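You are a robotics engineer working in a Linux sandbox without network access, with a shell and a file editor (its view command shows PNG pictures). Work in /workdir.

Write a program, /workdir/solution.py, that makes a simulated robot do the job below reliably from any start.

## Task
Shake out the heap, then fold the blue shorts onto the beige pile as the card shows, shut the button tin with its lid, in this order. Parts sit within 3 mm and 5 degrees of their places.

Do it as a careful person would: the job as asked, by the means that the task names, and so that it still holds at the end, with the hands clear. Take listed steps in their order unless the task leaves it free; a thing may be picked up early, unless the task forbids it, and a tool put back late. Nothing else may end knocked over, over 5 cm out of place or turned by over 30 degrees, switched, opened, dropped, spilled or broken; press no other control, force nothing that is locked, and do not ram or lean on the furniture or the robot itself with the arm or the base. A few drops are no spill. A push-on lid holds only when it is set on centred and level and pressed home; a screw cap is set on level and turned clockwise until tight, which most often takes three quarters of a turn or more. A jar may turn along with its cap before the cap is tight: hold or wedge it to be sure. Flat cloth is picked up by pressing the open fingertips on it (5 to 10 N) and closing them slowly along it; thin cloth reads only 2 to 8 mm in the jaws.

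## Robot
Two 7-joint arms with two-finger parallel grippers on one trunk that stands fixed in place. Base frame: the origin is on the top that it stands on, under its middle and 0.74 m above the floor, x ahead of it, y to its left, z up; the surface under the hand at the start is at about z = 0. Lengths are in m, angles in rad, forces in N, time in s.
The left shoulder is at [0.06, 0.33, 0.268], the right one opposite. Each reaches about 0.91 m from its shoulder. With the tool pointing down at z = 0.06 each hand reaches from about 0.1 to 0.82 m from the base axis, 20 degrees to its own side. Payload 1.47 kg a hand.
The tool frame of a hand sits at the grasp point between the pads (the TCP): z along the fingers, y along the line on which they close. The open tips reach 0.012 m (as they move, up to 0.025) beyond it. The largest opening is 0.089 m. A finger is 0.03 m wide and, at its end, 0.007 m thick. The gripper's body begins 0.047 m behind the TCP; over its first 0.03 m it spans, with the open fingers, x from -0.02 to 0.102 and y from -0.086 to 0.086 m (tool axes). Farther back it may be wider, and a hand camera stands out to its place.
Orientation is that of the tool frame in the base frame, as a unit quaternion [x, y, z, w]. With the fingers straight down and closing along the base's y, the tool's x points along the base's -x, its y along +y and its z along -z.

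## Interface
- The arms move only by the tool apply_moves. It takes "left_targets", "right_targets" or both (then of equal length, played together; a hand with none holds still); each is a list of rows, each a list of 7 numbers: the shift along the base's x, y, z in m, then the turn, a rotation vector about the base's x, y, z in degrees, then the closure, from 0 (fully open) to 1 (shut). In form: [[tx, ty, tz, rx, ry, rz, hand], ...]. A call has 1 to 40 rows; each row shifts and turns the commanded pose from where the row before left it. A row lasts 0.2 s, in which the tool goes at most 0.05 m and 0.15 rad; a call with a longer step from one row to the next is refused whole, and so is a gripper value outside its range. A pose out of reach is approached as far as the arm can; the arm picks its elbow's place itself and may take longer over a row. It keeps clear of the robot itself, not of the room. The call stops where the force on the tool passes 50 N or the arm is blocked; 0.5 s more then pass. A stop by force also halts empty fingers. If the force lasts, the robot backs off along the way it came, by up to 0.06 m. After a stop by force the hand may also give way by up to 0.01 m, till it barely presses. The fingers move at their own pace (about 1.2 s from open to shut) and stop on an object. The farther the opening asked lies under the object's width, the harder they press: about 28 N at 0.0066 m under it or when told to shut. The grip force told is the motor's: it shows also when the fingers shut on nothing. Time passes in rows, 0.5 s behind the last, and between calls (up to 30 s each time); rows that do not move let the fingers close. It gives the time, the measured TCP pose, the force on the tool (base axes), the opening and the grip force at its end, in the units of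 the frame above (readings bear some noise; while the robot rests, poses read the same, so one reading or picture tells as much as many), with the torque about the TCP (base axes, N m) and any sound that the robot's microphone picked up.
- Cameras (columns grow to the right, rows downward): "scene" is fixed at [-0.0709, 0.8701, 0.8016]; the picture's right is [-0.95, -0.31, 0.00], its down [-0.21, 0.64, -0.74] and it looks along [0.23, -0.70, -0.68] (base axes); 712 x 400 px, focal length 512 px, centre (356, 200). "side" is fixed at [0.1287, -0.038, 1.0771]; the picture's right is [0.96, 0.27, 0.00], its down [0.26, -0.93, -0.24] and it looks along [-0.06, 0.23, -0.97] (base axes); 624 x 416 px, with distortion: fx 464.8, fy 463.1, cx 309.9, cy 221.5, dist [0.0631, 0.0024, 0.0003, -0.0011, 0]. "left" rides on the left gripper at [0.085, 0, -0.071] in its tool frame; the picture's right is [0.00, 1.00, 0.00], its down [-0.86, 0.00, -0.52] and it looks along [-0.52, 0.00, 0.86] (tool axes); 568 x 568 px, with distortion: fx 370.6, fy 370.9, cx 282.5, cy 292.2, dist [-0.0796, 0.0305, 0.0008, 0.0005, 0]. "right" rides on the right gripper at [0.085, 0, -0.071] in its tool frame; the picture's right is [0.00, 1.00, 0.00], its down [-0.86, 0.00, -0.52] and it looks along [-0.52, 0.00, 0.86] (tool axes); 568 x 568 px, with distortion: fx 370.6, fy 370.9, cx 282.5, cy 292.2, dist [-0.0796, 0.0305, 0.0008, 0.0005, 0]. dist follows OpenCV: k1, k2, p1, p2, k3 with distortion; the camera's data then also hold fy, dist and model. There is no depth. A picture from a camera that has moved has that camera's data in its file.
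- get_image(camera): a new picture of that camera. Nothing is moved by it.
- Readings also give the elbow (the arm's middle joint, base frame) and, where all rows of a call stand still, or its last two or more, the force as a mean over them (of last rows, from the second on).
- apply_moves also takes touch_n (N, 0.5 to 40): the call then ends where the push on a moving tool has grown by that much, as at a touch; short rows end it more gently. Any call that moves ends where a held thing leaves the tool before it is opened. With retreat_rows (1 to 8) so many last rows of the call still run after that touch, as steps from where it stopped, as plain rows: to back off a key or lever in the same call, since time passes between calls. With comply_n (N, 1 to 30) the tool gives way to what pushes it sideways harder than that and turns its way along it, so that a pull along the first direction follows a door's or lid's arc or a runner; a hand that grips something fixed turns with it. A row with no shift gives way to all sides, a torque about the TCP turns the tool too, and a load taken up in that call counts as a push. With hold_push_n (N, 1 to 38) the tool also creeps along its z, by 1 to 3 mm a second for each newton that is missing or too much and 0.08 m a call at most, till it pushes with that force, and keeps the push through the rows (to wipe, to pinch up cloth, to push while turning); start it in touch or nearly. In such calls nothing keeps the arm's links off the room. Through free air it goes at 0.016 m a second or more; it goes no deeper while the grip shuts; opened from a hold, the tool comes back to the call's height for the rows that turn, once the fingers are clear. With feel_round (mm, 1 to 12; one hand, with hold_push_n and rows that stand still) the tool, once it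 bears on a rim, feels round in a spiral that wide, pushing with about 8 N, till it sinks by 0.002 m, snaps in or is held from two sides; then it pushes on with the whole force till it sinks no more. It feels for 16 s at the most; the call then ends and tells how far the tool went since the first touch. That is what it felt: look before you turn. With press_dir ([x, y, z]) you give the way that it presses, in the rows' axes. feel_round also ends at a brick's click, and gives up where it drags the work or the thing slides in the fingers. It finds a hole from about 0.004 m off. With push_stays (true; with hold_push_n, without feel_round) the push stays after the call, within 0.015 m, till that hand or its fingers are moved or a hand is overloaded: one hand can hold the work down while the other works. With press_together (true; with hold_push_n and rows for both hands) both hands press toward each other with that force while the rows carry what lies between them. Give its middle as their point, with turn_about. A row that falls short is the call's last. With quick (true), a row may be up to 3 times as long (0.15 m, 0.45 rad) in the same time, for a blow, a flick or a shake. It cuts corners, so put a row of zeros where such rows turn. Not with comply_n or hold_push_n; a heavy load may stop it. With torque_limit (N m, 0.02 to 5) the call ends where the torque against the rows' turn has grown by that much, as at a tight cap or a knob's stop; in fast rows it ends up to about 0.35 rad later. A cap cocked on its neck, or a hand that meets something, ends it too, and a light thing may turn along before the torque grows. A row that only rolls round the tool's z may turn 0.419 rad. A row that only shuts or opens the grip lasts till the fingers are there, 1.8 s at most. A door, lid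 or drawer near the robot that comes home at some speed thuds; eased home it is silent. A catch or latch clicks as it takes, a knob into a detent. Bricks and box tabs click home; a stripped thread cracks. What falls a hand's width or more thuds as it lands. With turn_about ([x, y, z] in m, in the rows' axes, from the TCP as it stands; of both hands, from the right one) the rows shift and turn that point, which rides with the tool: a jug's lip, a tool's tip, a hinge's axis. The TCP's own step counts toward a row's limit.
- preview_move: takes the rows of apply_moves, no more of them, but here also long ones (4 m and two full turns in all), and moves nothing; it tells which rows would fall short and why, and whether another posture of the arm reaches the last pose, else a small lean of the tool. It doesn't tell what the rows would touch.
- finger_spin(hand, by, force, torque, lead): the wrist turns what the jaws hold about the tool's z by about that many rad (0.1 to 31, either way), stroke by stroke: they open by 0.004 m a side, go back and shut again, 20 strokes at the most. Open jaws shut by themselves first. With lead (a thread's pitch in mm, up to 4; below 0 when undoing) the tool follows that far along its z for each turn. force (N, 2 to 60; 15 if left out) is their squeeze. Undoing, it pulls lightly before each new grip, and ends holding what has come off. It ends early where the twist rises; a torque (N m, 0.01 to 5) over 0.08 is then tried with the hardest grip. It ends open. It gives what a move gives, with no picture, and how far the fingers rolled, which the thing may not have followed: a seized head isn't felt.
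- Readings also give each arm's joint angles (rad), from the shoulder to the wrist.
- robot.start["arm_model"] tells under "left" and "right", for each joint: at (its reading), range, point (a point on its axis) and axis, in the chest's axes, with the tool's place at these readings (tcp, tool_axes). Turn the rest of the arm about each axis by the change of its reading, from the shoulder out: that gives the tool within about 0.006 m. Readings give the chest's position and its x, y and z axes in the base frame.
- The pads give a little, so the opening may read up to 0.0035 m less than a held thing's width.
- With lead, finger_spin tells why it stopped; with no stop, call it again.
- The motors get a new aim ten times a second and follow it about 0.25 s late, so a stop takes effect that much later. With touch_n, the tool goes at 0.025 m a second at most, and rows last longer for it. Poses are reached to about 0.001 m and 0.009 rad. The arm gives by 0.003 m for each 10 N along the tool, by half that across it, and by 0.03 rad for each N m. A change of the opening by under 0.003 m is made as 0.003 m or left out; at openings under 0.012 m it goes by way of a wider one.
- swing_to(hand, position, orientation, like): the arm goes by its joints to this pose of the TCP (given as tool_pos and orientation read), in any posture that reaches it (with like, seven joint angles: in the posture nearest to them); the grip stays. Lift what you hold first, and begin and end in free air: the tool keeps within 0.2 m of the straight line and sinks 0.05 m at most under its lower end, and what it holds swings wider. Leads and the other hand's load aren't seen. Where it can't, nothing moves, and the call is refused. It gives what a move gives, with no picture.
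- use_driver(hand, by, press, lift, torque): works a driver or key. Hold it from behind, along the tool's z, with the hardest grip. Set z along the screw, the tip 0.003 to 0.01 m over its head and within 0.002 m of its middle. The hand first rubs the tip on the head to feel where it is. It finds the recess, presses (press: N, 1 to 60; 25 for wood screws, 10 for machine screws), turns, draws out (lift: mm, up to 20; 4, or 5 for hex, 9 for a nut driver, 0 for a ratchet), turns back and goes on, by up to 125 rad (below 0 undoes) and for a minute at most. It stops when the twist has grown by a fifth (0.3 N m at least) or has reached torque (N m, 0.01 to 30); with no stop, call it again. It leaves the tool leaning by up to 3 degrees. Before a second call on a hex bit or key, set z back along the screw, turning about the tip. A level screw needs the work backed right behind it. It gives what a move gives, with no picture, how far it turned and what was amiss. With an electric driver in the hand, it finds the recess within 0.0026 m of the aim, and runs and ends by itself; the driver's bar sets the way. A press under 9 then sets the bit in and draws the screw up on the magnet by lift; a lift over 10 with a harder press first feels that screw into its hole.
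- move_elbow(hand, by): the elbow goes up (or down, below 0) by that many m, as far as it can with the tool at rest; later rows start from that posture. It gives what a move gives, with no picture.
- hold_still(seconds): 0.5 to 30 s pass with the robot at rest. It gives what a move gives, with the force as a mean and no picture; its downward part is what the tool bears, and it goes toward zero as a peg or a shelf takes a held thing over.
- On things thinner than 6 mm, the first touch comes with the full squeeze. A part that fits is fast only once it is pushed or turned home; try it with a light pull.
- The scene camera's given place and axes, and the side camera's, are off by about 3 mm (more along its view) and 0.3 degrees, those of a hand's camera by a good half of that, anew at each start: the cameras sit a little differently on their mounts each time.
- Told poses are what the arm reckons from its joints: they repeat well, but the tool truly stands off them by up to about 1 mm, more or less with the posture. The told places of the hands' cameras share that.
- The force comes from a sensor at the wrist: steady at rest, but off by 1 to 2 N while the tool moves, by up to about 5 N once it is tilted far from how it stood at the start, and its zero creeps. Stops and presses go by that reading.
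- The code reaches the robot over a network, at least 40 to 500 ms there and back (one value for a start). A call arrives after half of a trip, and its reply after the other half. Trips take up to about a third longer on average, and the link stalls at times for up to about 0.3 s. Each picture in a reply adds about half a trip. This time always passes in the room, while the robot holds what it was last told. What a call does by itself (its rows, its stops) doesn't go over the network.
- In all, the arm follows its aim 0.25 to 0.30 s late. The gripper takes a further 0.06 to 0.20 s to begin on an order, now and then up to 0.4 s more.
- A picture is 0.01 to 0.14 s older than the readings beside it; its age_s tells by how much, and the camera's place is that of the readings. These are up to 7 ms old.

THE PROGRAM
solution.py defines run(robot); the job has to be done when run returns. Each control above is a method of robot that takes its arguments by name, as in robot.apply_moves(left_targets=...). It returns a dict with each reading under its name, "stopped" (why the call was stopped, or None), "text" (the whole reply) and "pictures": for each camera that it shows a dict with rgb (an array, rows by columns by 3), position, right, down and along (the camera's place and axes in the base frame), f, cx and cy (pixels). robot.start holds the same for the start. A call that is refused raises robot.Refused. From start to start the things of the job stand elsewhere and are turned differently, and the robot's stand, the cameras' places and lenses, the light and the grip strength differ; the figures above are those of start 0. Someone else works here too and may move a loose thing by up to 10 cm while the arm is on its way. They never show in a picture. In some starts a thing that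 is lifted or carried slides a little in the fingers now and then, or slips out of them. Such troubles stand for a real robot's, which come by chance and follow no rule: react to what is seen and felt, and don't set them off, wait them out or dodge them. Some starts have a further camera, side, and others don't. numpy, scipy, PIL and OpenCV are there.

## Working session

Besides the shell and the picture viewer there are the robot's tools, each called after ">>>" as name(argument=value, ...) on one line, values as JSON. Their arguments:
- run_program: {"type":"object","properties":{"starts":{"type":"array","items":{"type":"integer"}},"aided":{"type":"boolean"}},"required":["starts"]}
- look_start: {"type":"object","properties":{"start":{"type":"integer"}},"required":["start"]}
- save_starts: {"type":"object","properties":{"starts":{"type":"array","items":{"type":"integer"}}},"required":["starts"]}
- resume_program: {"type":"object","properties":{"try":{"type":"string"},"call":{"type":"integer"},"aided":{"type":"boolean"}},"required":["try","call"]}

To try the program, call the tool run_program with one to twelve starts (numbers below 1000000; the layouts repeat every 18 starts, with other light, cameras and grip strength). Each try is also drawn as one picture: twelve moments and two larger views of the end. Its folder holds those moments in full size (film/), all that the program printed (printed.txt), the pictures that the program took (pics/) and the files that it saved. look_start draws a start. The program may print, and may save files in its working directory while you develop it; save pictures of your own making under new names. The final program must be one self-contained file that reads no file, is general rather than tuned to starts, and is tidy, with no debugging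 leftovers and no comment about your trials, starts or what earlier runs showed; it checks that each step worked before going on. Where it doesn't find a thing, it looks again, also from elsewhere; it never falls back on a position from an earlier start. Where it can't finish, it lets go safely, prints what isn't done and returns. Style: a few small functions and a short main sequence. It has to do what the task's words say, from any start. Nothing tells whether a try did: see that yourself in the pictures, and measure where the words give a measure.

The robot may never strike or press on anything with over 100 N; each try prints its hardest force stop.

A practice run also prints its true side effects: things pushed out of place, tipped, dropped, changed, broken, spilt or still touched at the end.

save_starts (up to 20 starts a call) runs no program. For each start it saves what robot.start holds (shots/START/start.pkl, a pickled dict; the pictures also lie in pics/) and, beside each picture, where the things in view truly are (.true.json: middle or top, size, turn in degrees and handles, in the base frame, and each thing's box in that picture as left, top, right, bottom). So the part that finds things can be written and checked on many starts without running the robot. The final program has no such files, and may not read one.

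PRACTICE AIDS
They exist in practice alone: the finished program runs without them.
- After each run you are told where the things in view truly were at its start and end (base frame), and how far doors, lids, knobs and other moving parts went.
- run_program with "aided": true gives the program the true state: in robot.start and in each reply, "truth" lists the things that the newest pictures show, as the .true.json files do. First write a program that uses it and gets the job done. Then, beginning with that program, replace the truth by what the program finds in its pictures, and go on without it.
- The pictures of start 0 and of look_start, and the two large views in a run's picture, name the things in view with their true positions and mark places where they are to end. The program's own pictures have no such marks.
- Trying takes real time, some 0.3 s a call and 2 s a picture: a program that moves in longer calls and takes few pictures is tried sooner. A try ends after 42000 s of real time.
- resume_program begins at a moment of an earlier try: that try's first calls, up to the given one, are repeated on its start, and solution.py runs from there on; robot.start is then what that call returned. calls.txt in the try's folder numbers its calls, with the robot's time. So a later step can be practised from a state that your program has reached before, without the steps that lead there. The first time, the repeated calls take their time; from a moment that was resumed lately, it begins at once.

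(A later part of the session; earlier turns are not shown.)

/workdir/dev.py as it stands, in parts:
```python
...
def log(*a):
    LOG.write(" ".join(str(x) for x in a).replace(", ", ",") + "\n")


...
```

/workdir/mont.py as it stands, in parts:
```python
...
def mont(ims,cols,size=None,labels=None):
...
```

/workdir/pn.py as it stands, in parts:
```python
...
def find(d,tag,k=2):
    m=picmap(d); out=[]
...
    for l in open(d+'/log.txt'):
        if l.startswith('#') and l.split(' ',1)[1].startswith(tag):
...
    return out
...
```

View /workdir/v/b.png

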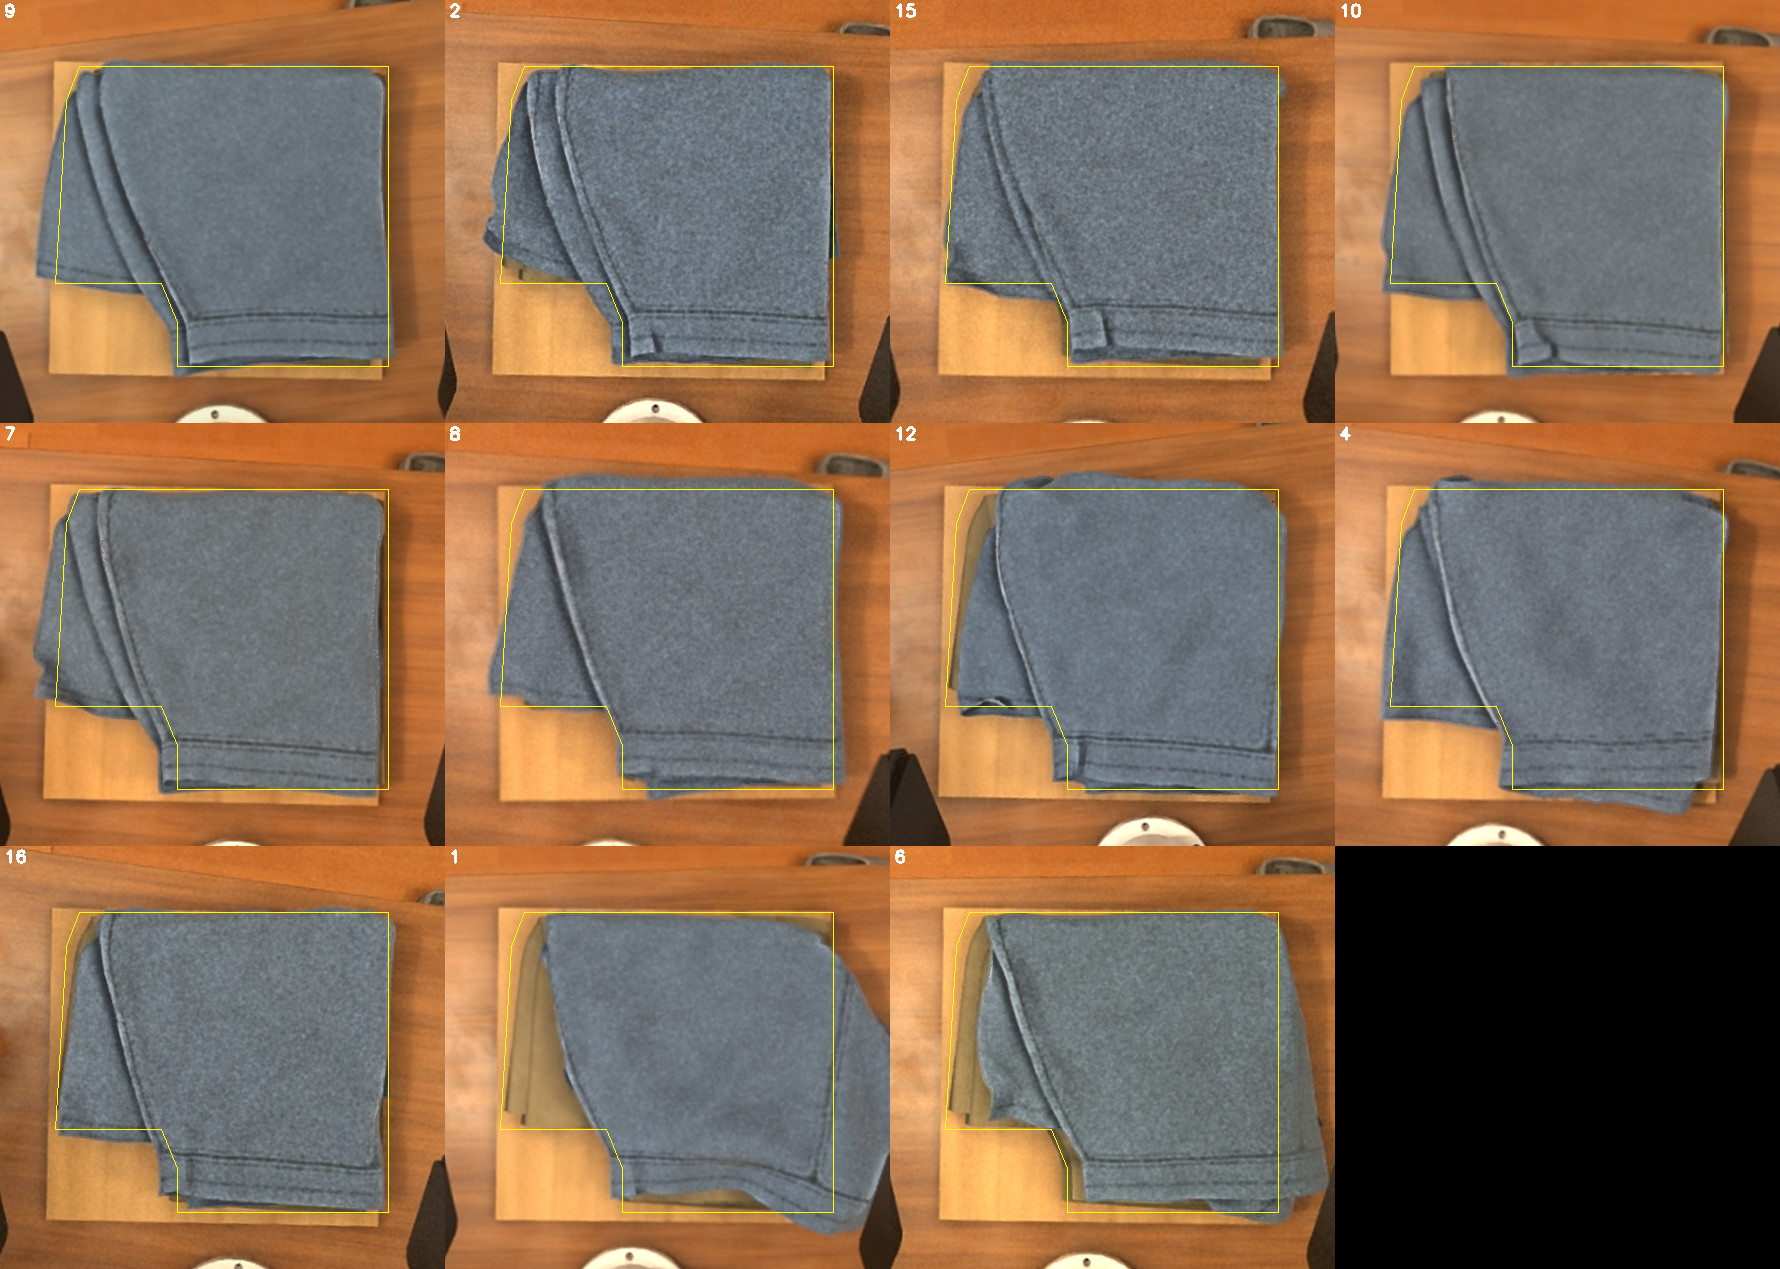

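View /workdir/v/a.png

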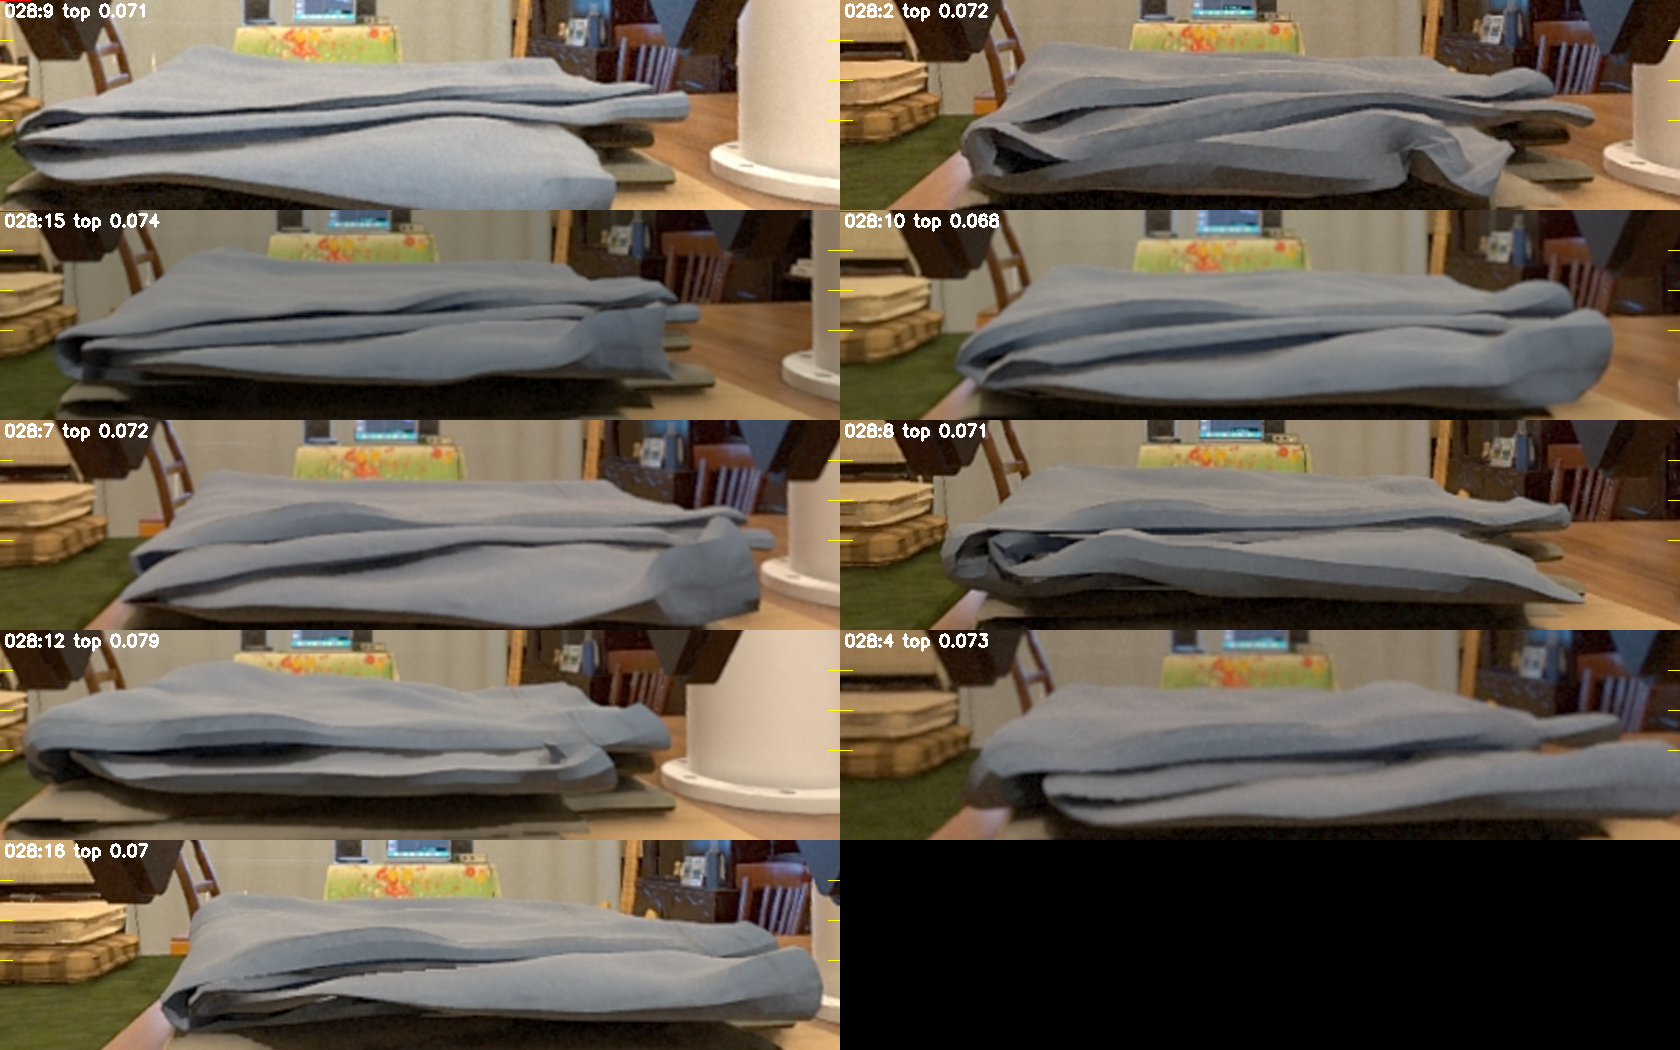

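```bash
cd /workdir; cat > fl.py <<'E'
import sys,re,glob,numpy as np
rows=[]
for run in sys.argv[1:]:
  for d in sorted(glob.glob(f'runs/{run}_start*')):
    L=open(d+'/log.txt').read().split('\n')
    for i,l in enumerate(L):
        if re.match(r'#\d+ leg held',l):
            def mv(l):
                r=re.findall(r'\| ([lr]) (\[.*?\]) w(\S+) F(\[.*?\])',l)
                return {h:(np.array(eval(p)),float(w),eval(F)) for h,p,w,F in r}
            def T(l):
                return np.array(eval(re.search(r'TRUE (\[\[.*?\]\])',l)[1]))
            a=mv(L[i-1])
            st=[x for x in L[:i] if 'seam taken' in x][-1]
            sl=[x for x in L[:i] if 'seam lifted' in x][-1]
            op=[x for x in L[:i] if ' open origin' in x][-1]
            db=[x for x in L[i:] if ' doubled origin' in x]
            if not db: continue
            To=T(op); k=To[:2,1].argmin()
            down=re.search(r"'right': (?:np.float64\()?([\d.]+)",st)[1]
            Td=T(db[0])
            rows.append((Td[k,2],f"{d[5:].ljust(12)} down {float(down):.3f} org {re.search(r'origin (\S+) angle (\S+)',op).groups()} r {a['r'][0]} w{a['r'][1]} open {To[k]} lifted {T(sl)[k]} held {T(l)[k]} dbl {Td[k]}"))
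for r in sorted(rows): print(r[1])
E
python3 fl.py 027 028
```

```text
027_start45  down 0.324 org ('[0.126,-0.026]', '-1.9') r [0.451 0.17  0.058] w2.6 open [ 0.517 -0.296 -0.084] lifted [ 0.516 -0.339 -0.015] held [0.508 0.039 0.034] dbl [ 0.545  0.176 -0.097]
028_start7   down 0.321 org ('[0.126,-0.003]', '-2.6') r [0.452 0.207 0.057] w2.3 open [ 0.543 -0.242 -0.076] lifted [ 0.532 -0.291 -0.022] held [ 0.566  0.14  -0.062] dbl [ 0.547  0.207 -0.097]
028_start15  down 0.322 org ('[0.129,-0.042]', '-0.9') r [0.448 0.167 0.057] w3.2 open [ 0.543 -0.297 -0.085] lifted [ 0.52  -0.354 -0.009] held [ 0.544  0.193 -0.074] dbl [ 0.539  0.185 -0.096]
027_start44  down 0.324 org ('[0.126,-0.03]', '-1.9') r [0.45  0.17  0.057] w2.4 open [ 0.514 -0.291 -0.088] lifted [ 0.532 -0.33  -0.019] held [0.505 0.034 0.027] dbl [ 0.549  0.166 -0.093]
027_start51  down 0.325 org ('[0.126,-0.027]', '-0.6') r [0.449 0.172 0.059] w2.4 open [ 0.537 -0.249 -0.095] lifted [ 0.518 -0.319 -0.01 ] held [ 0.577  0.096 -0.032] dbl [ 0.555  0.176 -0.093]
027_start36  down 0.315 org ('[0.13,0.011]', '-2.0') r [0.446 0.203 0.057] w3.2 open [ 0.526 -0.268 -0.086] lifted [ 0.518 -0.31  -0.017] held [0.491 0.065 0.043] dbl [ 0.551  0.214 -0.091]
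027_start46  down 0.323 org ('[0.121,-0.03]', '-1.6') r [0.444 0.183 0.057] w2.9 open [ 0.524 -0.302 -0.087] lifted [ 0.531 -0.334 -0.015] held [ 0.559  0.102 -0.042] dbl [ 0.547  0.184 -0.09 ]
027_start43  down 0.322 org ('[0.128,-0.003]', '-2.6') r [0.453 0.184 0.056] w6.4 open [ 0.523 -0.245 -0.083] lifted [ 0.513 -0.315 -0.006] held [ 0.559  0.097 -0.022] dbl [ 0.55   0.207 -0.089]
027_start38  down 0.306 org ('[0.125,-0.003]', '-2.2') r [0.432 0.182 0.056] w3.2 open [ 0.54  -0.198 -0.069] lifted [ 0.518 -0.207 -0.021] held [ 0.522  0.17  -0.077] dbl [ 0.522  0.179 -0.088]
028_start10  down 0.325 org ('[0.125,-0.038]', '-2.9') r [0.453 0.163 0.057] w2.4 open [ 0.533 -0.289 -0.08 ] lifted [ 0.519 -0.337 -0.028] held [ 0.569  0.153 -0.073] dbl [ 0.552  0.16  -0.087]
028_start9   down 0.319 org ('[0.123,-0.042]', '-1.6') r [0.441 0.159 0.058] w3.2 open [ 0.537 -0.295 -0.078] lifted [ 0.522 -0.348 -0.016] held [ 0.561  0.057 -0.018] dbl [ 0.556  0.113 -0.074]
028_start8   down 0.327 org ('[0.123,-0.038]', '-1.6') r [0.449 0.17  0.057] w3.6 open [ 0.526 -0.312 -0.065] lifted [ 0.512 -0.34  -0.029] held [ 0.537  0.096 -0.043] dbl [ 0.534  0.099 -0.054]
028_start16  down 0.305 org ('[0.125,-0.005]', '-1.6') r [0.43  0.202 0.058] w2.4 open [ 0.527 -0.229 -0.071] lifted [ 0.529 -0.285 -0.019] held [ 0.552  0.099 -0.019] dbl [ 0.576  0.152 -0.047]
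027_start40  down 0.321 org ('[0.12,-0.03]', '-3.9') r [0.448 0.17  0.058] w2.4 open [ 0.525 -0.264 -0.073] lifted [ 0.518 -0.3   -0.026] held [ 0.515  0.074 -0.037] dbl [ 0.508  0.081 -0.043]
027_start44  down 0.321 org ('[0.125,-0.037]', '-1.0') r [0.442 0.16  0.057] w3.2 open [ 0.527 -0.284 -0.087] lifted [ 0.521 -0.341 -0.015] held [0.519 0.039 0.002] dbl [0.527 0.058 0.004]
028_start2   down 0.306 org ('[0.125,-0.01]', '-2.2') r [0.432 0.185 0.056] w2.9 open [ 0.537 -0.238 -0.09 ] lifted [ 0.527 -0.285 -0.034] held [0.521 0.047 0.014] dbl [0.527 0.051 0.008]
028_start6   down 0.313 org ('[0.129,-0.042]', '-1.6') r [0.44  0.176 0.058] w3.2 open [ 0.532 -0.29  -0.091] lifted [ 0.526 -0.341 -0.023] held [0.526 0.045 0.019] dbl [0.536 0.051 0.012]
028_start4   down 0.303 org ('[0.123,-0.024]', '-0.3') r [0.421 0.174 0.057] w3.6 open [ 0.526 -0.257 -0.102] lifted [ 0.526 -0.319 -0.028] held [0.43  0.026 0.021] dbl [0.429 0.033 0.022]
027_start52  down 0.302 org ('[0.126,-0.002]', '-1.3') r [0.426 0.2   0.058] w2.3 open [ 0.528 -0.244 -0.087] lifted [ 0.513 -0.296 -0.03 ] held [0.46  0.043 0.022] dbl [0.461 0.051 0.026]
027_start48  down 0.310 org ('[0.128,-0.02]', '-1.9') r [0.438 0.174 0.056] w2.4 open [ 0.545 -0.247 -0.078] lifted [ 0.539 -0.301 -0.027] held [0.474 0.02  0.024] dbl [0.482 0.058 0.029]
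028_start0   down 0.295 org ('[0.131,-0.009]', '2.3') r [0.41  0.207 0.056] w2.3 open [ 0.524 -0.228 -0.115] lifted [ 0.529 -0.269 -0.06 ] held [0.378 0.052 0.029] dbl [0.376 0.072 0.029]
027_start37  down 0.311 org ('[0.126,-0.018]', '-1.9') r [0.438 0.168 0.056] w2.4 open [ 0.53  -0.269 -0.095] lifted [ 0.548 -0.303 -0.028] held [0.478 0.007 0.034] dbl [0.48  0.011 0.032]
028_start1   down 0.311 org ('[0.128,-0.041]', '-1.9') r [0.44  0.149 0.058] w2.7 open [ 0.532 -0.306 -0.079] lifted [ 0.527 -0.345 -0.013] held [0.444 0.005 0.042] dbl [0.441 0.04  0.035]
027_start42  down 0.321 org ('[0.124,-0.032]', '-2.5') r [0.447 0.161 0.057] w7.0 open [ 0.532 -0.28  -0.07 ] lifted [ 0.522 -0.324 -0.01 ] held [0.474 0.015 0.034] dbl [0.479 0.042 0.037]
028_start12  down 0.297 org ('[0.132,-0.011]', '0.0') r [0.422 0.157 0.056] w4.4 open [ 0.527 -0.249 -0.111] lifted [ 0.523 -0.332 -0.015] held [0.484 0.006 0.044] dbl [0.483 0.023 0.037]
027_start36  down 0.316 org ('[0.127,0.001]', '-1.6') r [0.443 0.196 0.056] w2.5 open [ 0.521 -0.275 -0.084] lifted [ 0.52  -0.336 -0.009] held [0.496 0.067 0.05 ] dbl [0.51  0.09  0.043]
027_start43  down 0.313 org ('[0.131,-0.004]', '-0.9') r [0.441 0.185 0.057] w2.4 open [ 0.533 -0.246 -0.085] lifted [ 0.532 -0.292 -0.014] held [0.503 0.056 0.051] dbl [0.497 0.062 0.053]
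```

```bash
cd /workdir; cat pn.py | head -30; cat mont.py; cat > lh.py <<'E'
import sys,cv2
from pn import find
from mont import mont
ims=[];lab=[]
for a in sys.argv[1:]:
    r,s=a.split(':'); d=f'runs/{r}_start{s}'
    for tag in ('seam lifted','leg held','brushed'):
        fs=find(d,tag,2)[0 if tag!='seam lifted' else -1]
        ims.append(cv2.resize(cv2.imread(fs[1].replace('.json','.png') if fs[1].endswith('json') else fs[1] if fs[1].endswith('png') else fs[1]+'.png'),(380,380))); lab.append(a+' '+tag)
cv2.imwrite('v/a.png',mont(ims,6,None,lab))
E
python3 lh.py 028:1 028:6 028:0 028:4 028:15 028:10; ls runs/028_start1/film
```

```text
# pn.py run start tag [k]: picture files taken at the call before the log line with this tag
import sys,re,glob
def calls(d):
    return [l.split()[-1] for l in open(d+'/calls.txt')]
def picmap(d):
    fs=sorted(f for f in glob.glob(d+'/pics/*.png') if not f.split('/')[-1].startswith('000'))
    idx=[i+1 for i,c in enumerate(calls(d)) if c=='get_image']
    return dict(zip(idx[-len(fs):],fs))
def find(d,tag,k=2):
    m=picmap(d); out=[]
    L=[int(x) for x in re.findall(r'#(\d+) ',open(d+'/log.txt').read())]; off=len(calls(d))-max(L); off=off if off>10 else 0
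    for l in open(d+'/log.txt'):
        if l.startswith('#') and l.split(' ',1)[1].startswith(tag):
            n=int(l.split()[0][1:])+off; out.append([m[i] for i in sorted(m) if i<=n][-k:])
    return out
if __name__=='__main__':
    k=int(sys.argv[3])
    for s in sys.argv[4:]:
        for fs in find(f'runs/{sys.argv[1]}_start{s}',sys.argv[2],k): print(','.join(fs))
import sys,pickle,numpy as np,cv2
def mont(ims,cols,size=None,labels=None):
    out=[]
    for i,im in enumerate(ims):
        if size: 
            s=min(size[0]/im.shape[1],size[1]/im.shape[0])
            r=cv2.resize(im,None,fx=s,fy=s,interpolation=cv2.INTER_AREA if s<1 else cv2.INTER_CUBIC)
            t=np.zeros((size[1],size[0],3),np.uint8); t[:r.shape[0],:r.shape[1]]=r[:size[1],:size[0]]; im=t
        im=np.ascontiguousarray(im)
        if labels: cv2.putText(im,str(labels[i]),(4,16),0,0.55,(255,255,255),2)
        out.append(im)
    while len(out)%cols: out.append(np.zeros_like(out[0]))
    return np.vstack([np.hstack(out[i:i+cols]) for i in range(0,len(out),cols)])
if __name__=='__main__':
    # mont.py out cols w h files...
    o,c,w,h=sys.argv[1],int(sys.argv[2]),int(sys.argv[3]),int(sys.argv[4])
    fs=sys.argv[5:]
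    cv2.imwrite(o,mont([cv2.imread(f) for f in fs],c,(w,h),['/'.join(f.split('/')[-3:])[-30:] for f in fs]))
00_0s.png
01_23s.png
02_44s.png
03_69s.png
04_91s.png
05_105s.png
06_133s.png
07_156s.png
08_199s.png
09_236s.png
10_265s.png
11_315s.png
```

View /workdir/v/a.png

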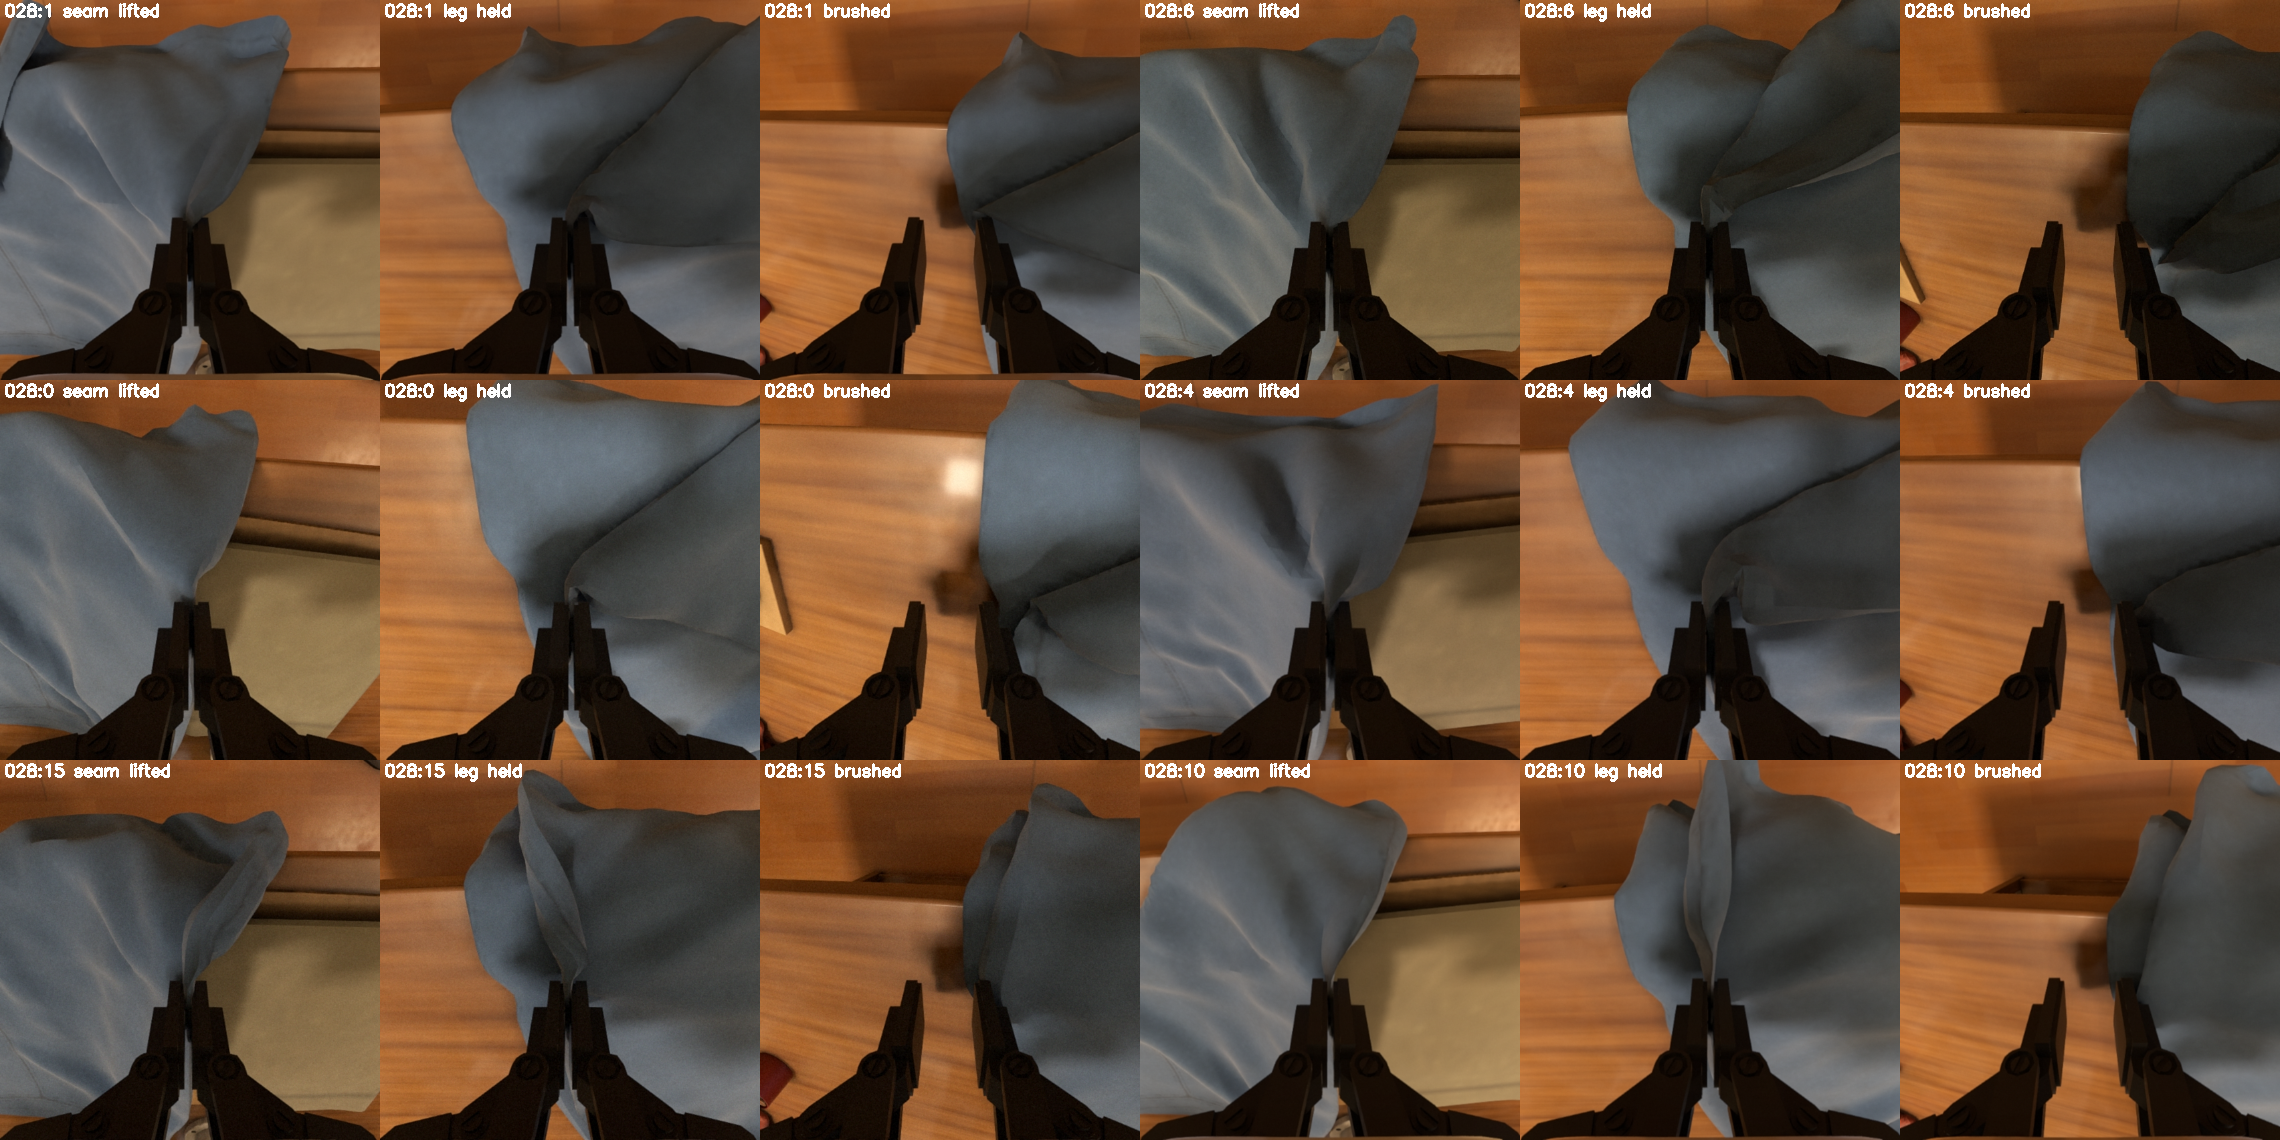

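```bash
cd /workdir; cat res10.py | head -40; grep -n -A14 "pressed w" runs/028_start0/log.txt | cut -c1-330; grep -A12 "seam lifted" runs/028_start0/log.txt | cut -c1-330; wc -l runs/028_start0/calls.txt; sed -n '60,100p' runs/028_start0/calls.txt | tr '\n' ';'; tail -32 runs/028_start0/log.txt | cut -c1-400
```

```text
def _run(robot):
    arms = Arms(robot)
    pile = arms.pile = Frame([0.193, -0.531], 3.0)
    arms.state = {"left": np.zeros(7), "right": np.array([0.595, -0.326, 0.07, -90, 0, 0, 0.0])}
    arms.state["left"] = arms.goal("left", **overhead("left", 0.25, -0.05, 0.56))
    for h in HANDS:
        arms.sync(h)
    P["has_side"] = True
    cloth = cloth_map([arms.picture("left")], pile)
    shorts = open_shorts(cloth)
    fold_legs(arms, pile, shorts, shorts.local(GRID[cloth]))
    finish(arms, pile)
112:#147 pressed w20.1 20.5 
113-  #148 t293.5 r9395 | l [0.166,0.107,0.028] w20.5 F[3.5,-0.2,6.5] q[0.8,-0.29,0.43,3.03,0.3,0.39,2.11] | r [0.157,-0.064,0.028] w20.1 F[3.9,0.8,8.2] q[0.89,-0.15,0.38,2.92,0.14,0.36,2.4]
114-  #149 t294.8 r9439 | l [0.164,0.11,0.105] w20.1 F[1.4,0.0,0.5] q[0.83,-0.67,0.36,2.97,0.3,0.83,2.08] | r [0.155,-0.067,0.104] w19.1 F[0.1,0.5,-0.4] q[0.92,-0.48,0.33,2.86,0.22,0.75,2.33]
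115-  #150 t297.8 r9470 | l [0.284,0.168,0.392] w88.8 F[1.4,-0.1,0.0] q[1.01,-1.1,-0.07,2.53,-0.41,1.29,0.7] | r [0.282,-0.197,0.392] w88.8 F[0.4,0.3,-0.6] q[1.11,-1.18,-0.13,2.53,-0.52,1.4,0.78]
116-#152 open origin [0.131,-0.009] angle 2.3 fit=0.8801086124068788 waist=0.3502798880895108 good=True TRUE [[0.524,-0.228,-0.115],[0.526,0.244,-0.104],[0.127,0.169,0.022],[0.151,-0.192,0.025]] neck [0.111,-0.018,0.002] open 0.72 top 0.052 
117-  #153 t301.9 r9493 | l [0.162,-0.181,0.071] w39.6 F[1.2,0.1,0.0] q[1.28,0.39,0.1,2.02,-0.06,0.74,1.45] | r [0.432,-0.218,0.071] w39.6 F[0.3,0.4,0.0] q[1.92,-0.34,-1.66,2.51,-0.57,0.68,0.68]
118-  #154 t314.3 r9863 | l [0.164,-0.182,0.036] w7.6 F[2.6,1.1,6.2] OFF [0.001,0.001,-0.038] 0.01 q[1.28,0.46,0.09,2.03,-0.08,0.66,1.46] | r [0.433,-0.217,0.066] w6.3 F[0.2,-0.3,7.5] OFF [-0.001,-0.003,-0.008] 0.01 q[1.97,-0.34,-1.71,2.51,-0.58,0.67,0.69]
119-#154 nipped w7.6 6.3 {'more': 0.0}
120-  #155 t316.2 r9906 | l [0.162,-0.18,0.093] w6.3 F[1.3,0.6,-0.6] q[1.27,0.34,0.11,2.01,-0.04,0.79,1.44] | r [0.432,-0.218,0.124] w2.3 F[0.2,0.1,-1.2] q[1.62,-0.41,-1.31,2.46,-0.54,0.87,0.67]
121-#157 seam lifted w6.3 2.3  TRUE [[0.529,-0.269,-0.06],[0.526,0.245,-0.103],[0.129,0.152,0.024],[0.15,-0.183,0.075]] neck [0.125,-0.035,0.008] open 0.7 top 0.109 
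122-#157 seam taken w6.3 2.3 {'downs': {'left': 0.025,'right': np.float64(0.29499106658628554)},'ends': {'left': array([0.025    ,0.1480704]),'right': array([0.29499107,0.20548449])}}
123-  #158 t321.7 r10024 | l [0.152,0.141,0.055] w6.3 F[1.2,-0.1,-0.5] q[0.99,-0.51,0.02,3.06,0.26,0.7,0.84] | r [0.41,0.207,0.056] w2.3 F[0.3,-0.3,-0.3] q[1.5,0.94,-0.75,1.38,0.67,1.09,0.6]
124-#160 leg held w6.3 2.3  TRUE [[0.378,0.052,0.029],[0.526,0.245,-0.103],[0.129,0.159,0.02],[0.139,0.139,0.039]] neck [0.119,-0.015,0.016] open 0.4 top 0.054 
125-  #161 t324.5 r10076 | l [0.152,0.141,0.055] w24.4 F[1.2,0.1,-0.2] q[0.99,-0.51,0.03,3.06,0.26,0.7,0.84] | r [0.41,0.207,0.056] w25.1 F[0.3,0.0,-0.4] q[1.5,0.94,-0.75,1.38,0.67,1.09,0.6]
126-#161 opened w24.4 25.1 
#157 seam lifted w6.3 2.3  TRUE [[0.529,-0.269,-0.06],[0.526,0.245,-0.103],[0.129,0.152,0.024],[0.15,-0.183,0.075]] neck [0.125,-0.035,0.008] open 0.7 top 0.109 
#157 seam taken w6.3 2.3 {'downs': {'left': 0.025,'right': np.float64(0.29499106658628554)},'ends': {'left': array([0.025    ,0.1480704]),'right': array([0.29499107,0.20548449])}}
  #158 t321.7 r10024 | l [0.152,0.141,0.055] w6.3 F[1.2,-0.1,-0.5] q[0.99,-0.51,0.02,3.06,0.26,0.7,0.84] | r [0.41,0.207,0.056] w2.3 F[0.3,-0.3,-0.3] q[1.5,0.94,-0.75,1.38,0.67,1.09,0.6]
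#160 leg held w6.3 2.3  TRUE [[0.378,0.052,0.029],[0.526,0.245,-0.103],[0.129,0.159,0.02],[0.139,0.139,0.039]] neck [0.119,-0.015,0.016] open 0.4 top 0.054 
  #161 t324.5 r10076 | l [0.152,0.141,0.055] w24.4 F[1.2,0.1,-0.2] q[0.99,-0.51,0.03,3.06,0.26,0.7,0.84] | r [0.41,0.207,0.056] w25.1 F[0.3,0.0,-0.4] q[1.5,0.94,-0.75,1.38,0.67,1.09,0.6]
#161 opened w24.4 25.1 
  #162 t326.6 r10111 | l [0.146,0.19,0.043] w24.4 F[0.7,0.3,-0.1] q[0.92,-0.53,0.29,3.1,0.07,0.81,1.14] | r [0.414,0.256,0.044] w25.1 F[-0.2,0.0,-0.7] q[1.46,0.94,-0.65,1.43,0.9,0.85,0.45]
#164 brushed w24.4 25.1  TRUE [[0.376,0.072,0.029],[0.526,0.245,-0.103],[0.126,0.165,0.007],[0.134,0.163,0.022]] neck [0.119,-0.015,0.016] open 0.4 top 0.04 
  #165 t329.1 r10147 | l [0.145,0.19,0.125] w24.4 F[1.3,0.3,-0.1] q[0.96,-0.85,0.22,2.98,0.05,1.23,1.1] | r [0.413,0.257,0.125] w25.1 F[0.0,0.3,-0.9] q[1.49,0.82,-0.71,1.4,0.8,0.97,0.52]
  #166 t331.8 r10155 | l [0.282,0.28,0.392] w88.8 F[0.9,-0.3,0.5] q[0.83,-1.34,-0.14,2.57,-0.46,1.47,0.6] | r [0.286,-0.08,0.393] w88.8 F[0.5,0.0,-0.4] q[1.74,-0.95,-0.38,2.38,-0.79,1.42,1.1]
#168 doubled origin [0.132,-0.014] angle 0.5 fit=0.9079765293673386 TRUE [[0.376,0.072,0.029],[0.527,0.245,-0.103],[0.126,0.165,0.007],[0.134,0.162,0.023]] neck [0.119,-0.015,0.016] open 0.4 top 0.04 
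  #169 t336.4 r10188 | l [0.397,0.229,0.033] w54.8 F[1.3,-0.1,0.1] q[1.0,0.02,-0.73,2.72,0.76,0.36,1.37] | r [0.384,0.006,0.036] w54.8 F[-0.2,-0.4,1.5] q[3.06,-0.51,-2.26,2.22,-0.64,0.69,2.82]
  #170 t341.6 r10391 | l [0.399,0.227,0.03] w7.9 F[-0.2,-1.5,8.7] q[1.0,0.04,-0.72,2.71,0.81,0.36,1.34] | r [0.387,0.007,0.033] w7.3 F[1.9,1.1,7.4] q[3.06,-0.52,-2.26,2.22,-0.65,0.67,2.82]
234 runs/028_start0/calls.txt
60 122.5 s apply_moves;61 122.9 s get_image;62 128.7 s apply_moves;63 129.1 s get_image;64 131.8 s apply_moves;65 134.8 s swing_to;66 137.4 s swing_to;67 138.6 s apply_moves;68 139.0 s get_image;69 139.6 s get_image;70 142.3 s apply_moves;71 144.7 s apply_moves;72 152.6 s apply_moves;73 154.2 s apply_moves;74 160.8 s apply_moves;75 161.2 s get_image;76 162.9 s apply_moves;77 163.3 s get_image;78 164.8 s apply_moves;79 165.2 s get_image;80 169.3 s apply_moves;81 169.7 s get_image;82 171.3 s apply_moves;83 171.7 s get_image;84 172.3 s get_image;85 173.8 s apply_moves;86 174.2 s get_image;87 175.8 s apply_moves;88 176.1 s get_image;89 179.4 s apply_moves;90 185.3 s apply_moves;91 185.7 s get_image;92 190.7 s apply_moves;93 194.3 s apply_moves;94 194.7 s get_image;95 196.3 s apply_moves;96 196.7 s get_image;97 199.1 s apply_moves;98 199.5 s get_image;99 203.2 s apply_moves;100 203.6 s get_image;  #208 t412.5 r11851 | r [0.342,-0.221,0.074] w39.9 F[-1.3,1.1,6.2] OFF [-0.001,0.0,-0.008] 0.00 q[0.31,-0.27,0.07,2.83,0.03,0.58,-0.02]
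#pat (0.165,0.2) 0.050 [-1.3,1.1,6.2] 0.084
  #209 t414.7 r11900 | r [0.325,-0.17,0.079] w39.9 F[-0.1,0.1,0.6] q[0.41,-0.26,0.14,2.8,0.07,0.61,-0.05]
  #210 t416.4 r11947 | r [0.326,-0.17,0.071] w40.3 F[-0.3,-1.6,7.6] OFF [0.0,-0.0,-0.011] 0.00 q[0.41,-0.23,0.14,2.8,0.06,0.57,-0.04]
#pat (0.145,0.25) 0.047 [-0.3,-1.6,7.6] 0.084
  #211 t418.6 r11998 | r [0.278,-0.168,0.079] w39.9 F[-0.1,0.0,-0.7] q[0.49,-0.41,0.17,2.92,0.13,0.63,-0.08]
  #212 t420.4 r12051 | r [0.281,-0.167,0.07] w40.9 F[-1.6,-2.7,11.2] OFF [-0.0,0.0,-0.012] 0.01 q[0.48,-0.37,0.18,2.92,0.12,0.58,-0.07]
#pat (0.1,0.25) 0.046 [-1.6,-2.7,11.2] 0.084
  #213 t422.7 r12100 | r [0.275,-0.233,0.078] w39.9 F[-0.1,-0.1,0.1] q[0.36,-0.58,0.09,3.04,0.08,0.68,-0.07]
  #214 t424.4 r12147 | r [0.276,-0.232,0.072] w40.3 F[-2.5,-1.9,10.3] OFF [-0.001,-0.001,-0.01] 0.00 q[0.36,-0.55,0.09,3.04,0.08,0.65,-0.06]
#pat (0.1,0.185) 0.048 [-2.5,-1.9,10.3] 0.084
  #215 t426.6 r12197 | r [0.205,-0.25,0.078] w39.9 F[0.3,0.4,0.2] q[0.26,-0.91,0.35,3.15,0.33,1.02,-0.23]
  #216 t427.9 r12246 | r [0.206,-0.25,0.072] w39.9 F[-0.1,0.0,3.9] OFF [-0.001,-0.0,-0.01] 0.01 q[0.22,-0.9,0.44,3.16,0.41,1.0,-0.28] right hand out of reach,approached as far as the arm can: row 2 (row 2: the arm would meet the robot's body; short by 0.0 m and 0.0 rad)
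#pat (0.03,0.16) 0.048 [-0.1,0.0,3.9] 0.084
  #217 t431.1 r12308 | r [0.249,-0.376,0.081] w39.6 F[0.5,0.3,0.1] q[-0.38,-0.84,0.21,3.14,0.21,0.86,-0.14]
  #218 t432.9 r12366 | r [0.251,-0.375,0.071] w40.3 F[-1.5,1.8,8.4] OFF [0.0,0.001,-0.011] 0.01 q[-0.37,-0.79,0.21,3.16,0.23,0.79,-0.15]
#pat (0.085,0.04) 0.047 [-1.5,1.8,8.4] 0.084
  #219 t435.2 r12426 | r [0.194,-0.378,0.079] w39.9 F[0.2,-0.1,0.3] q[-0.61,-0.95,0.4,3.15,0.34,1.13,-0.24]
  #220 t436.5 r12465 | r [0.192,-0.378,0.073] w39.9 F[0.2,-0.2,1.1] OFF [-0.003,-0.001,-0.008] 0.01 q[-0.62,-0.94,0.43,3.16,0.37,1.12,-0.26] right hand out of reach,approached as far as the arm can: row 2 (row 2: the arm would meet the robot's body; short by 0.0 m and 0.0 rad)
#pat (0.025,0.035) 0.049 [0.2,-0.2,1.1] 0.084
  #221 t437.7 r12502 | r [0.192,-0.378,0.08] w39.9 F[0.1,0.0,0.1] OFF [-0.0,0.0,-0.093] 0.18 q[-0.64,-1.0,0.44,3.16,0.38,1.17,-0.27] right hand out of reach,approached as far as the arm can: row 1 (row 1: the arm would meet the robot's body; short by 0.026 m and 0.07 rad)
  #222 t439.4 r12548 | l [0.326,0.16,0.394] w88.8 F[0.9,-0.4,-0.1] q[0.88,-0.96,-0.09,2.48,-0.37,1.16,0.6] | r [0.192,-0.378,0.08] w47.9 F[0.0,0.4,-0.2] OFF [-0.095,-0.104,-0.365] 0.85 q[-0.64,-1.0,0.44,3.16,0.38,1.17,-0.27] right hand out of reach,approached as far as the arm can: row 1 (row 1: the arm would meet the robot's body; short by 0.065 m and 0.244 rad)
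#226 done pile [0.163,-0.409] -4.25 off [[-26,-3],[-144,-130]] fit 0.176 TRUE [[0.304,-0.192,0.041],[0.258,-0.119,0.051],[0.176,-0.204,0.041],[0.192,-0.22,0.064]] neck [0.157,-0.393,0.051] open 0.31 top 0.08 
#corners [[125,227,41],[74,296,51],[-2,205,41],[15,191,64]] top 0.08
  #227 t443.5 r12658 | l [0.331,0.136,0.366] w88.8 F[0.9,-0.6,0.5] OFF [-0.028,0.144,0.166] 1.75 q[0.85,-0.91,-0.11,2.53,-0.25,1.04,0.8] | r [0.192,-0.378,0.08] w88.8 F[-0.1,0.4,0.0] OFF [-0.133,0.113,-0.365] 0.73 q[-0.64,-1.0,0.44,3.16,0.38,1.16,-0.27] right hand out of reach,approached as far as the arm can: row 1 (row 1: the arm would meet the robot's body; short by 0.058 m and 0.227 rad)
  #228 t447.2 r12673 | l [0.331,0.136,0.11] w88.8 F[1.2,-0.1,0.0] q[1.1,-0.32,-0.89,2.78,0.88,0.73,0.91]
#229 side TRUE [[0.304,-0.192,0.041],[0.258,-0.119,0.051],[0.176,-0.204,0.041],[0.192,-0.22,0.064]] neck [0.156,-0.393,0.05] open 0.31 top 0.08 
  #230 t450.5 r12686 | l [0.325,0.16,0.395] w88.8 F[0.6,-0.4,-0.1] q[0.88,-0.96,-0.09,2.48,-0.37,1.17,0.61]
  #231 t451.9 r12690 | l [0.325,0.16,0.394] w88.8 F[0.8,-0.3,-0.1] q[0.88,-0.96,-0.09,2.48,-0.37,1.17,0.61]
  #232 t454.1 r12699 | r [0.192,-0.378,0.168] w88.8 F[0.0,0.2,-0.4] OFF [-0.0,0.0,-0.081] 0.38 q[-0.66,-1.76,0.16,3.15,0.26,1.62,-0.4] right hand out of reach,approached as far as the arm can: row 6 (row 6: the arm would meet the robot's body; short by 0.006 m and 0.035 rad)
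  #233 t455.4 r12704 | l [0.325,0.16,0.394] w88.8 F[0.8,-0.4,-0.1] q[0.88,-0.96,-0.09,2.48,-0.37,1.17,0.61]
  #234 t456.8 r12708 | r [0.192,-0.378,0.168] w88.8 F[-0.2,0.1,-0.4] OFF [0.0,0.0,-0.081] 0.38 q[-0.66,-1.76,0.16,3.14,0.26,1.62,-0.4] right hand out of reach,approached as far as the arm can: row 2 (row 2: the arm would meet the robot's body; short by 0.016 m and 0.105 rad)
```

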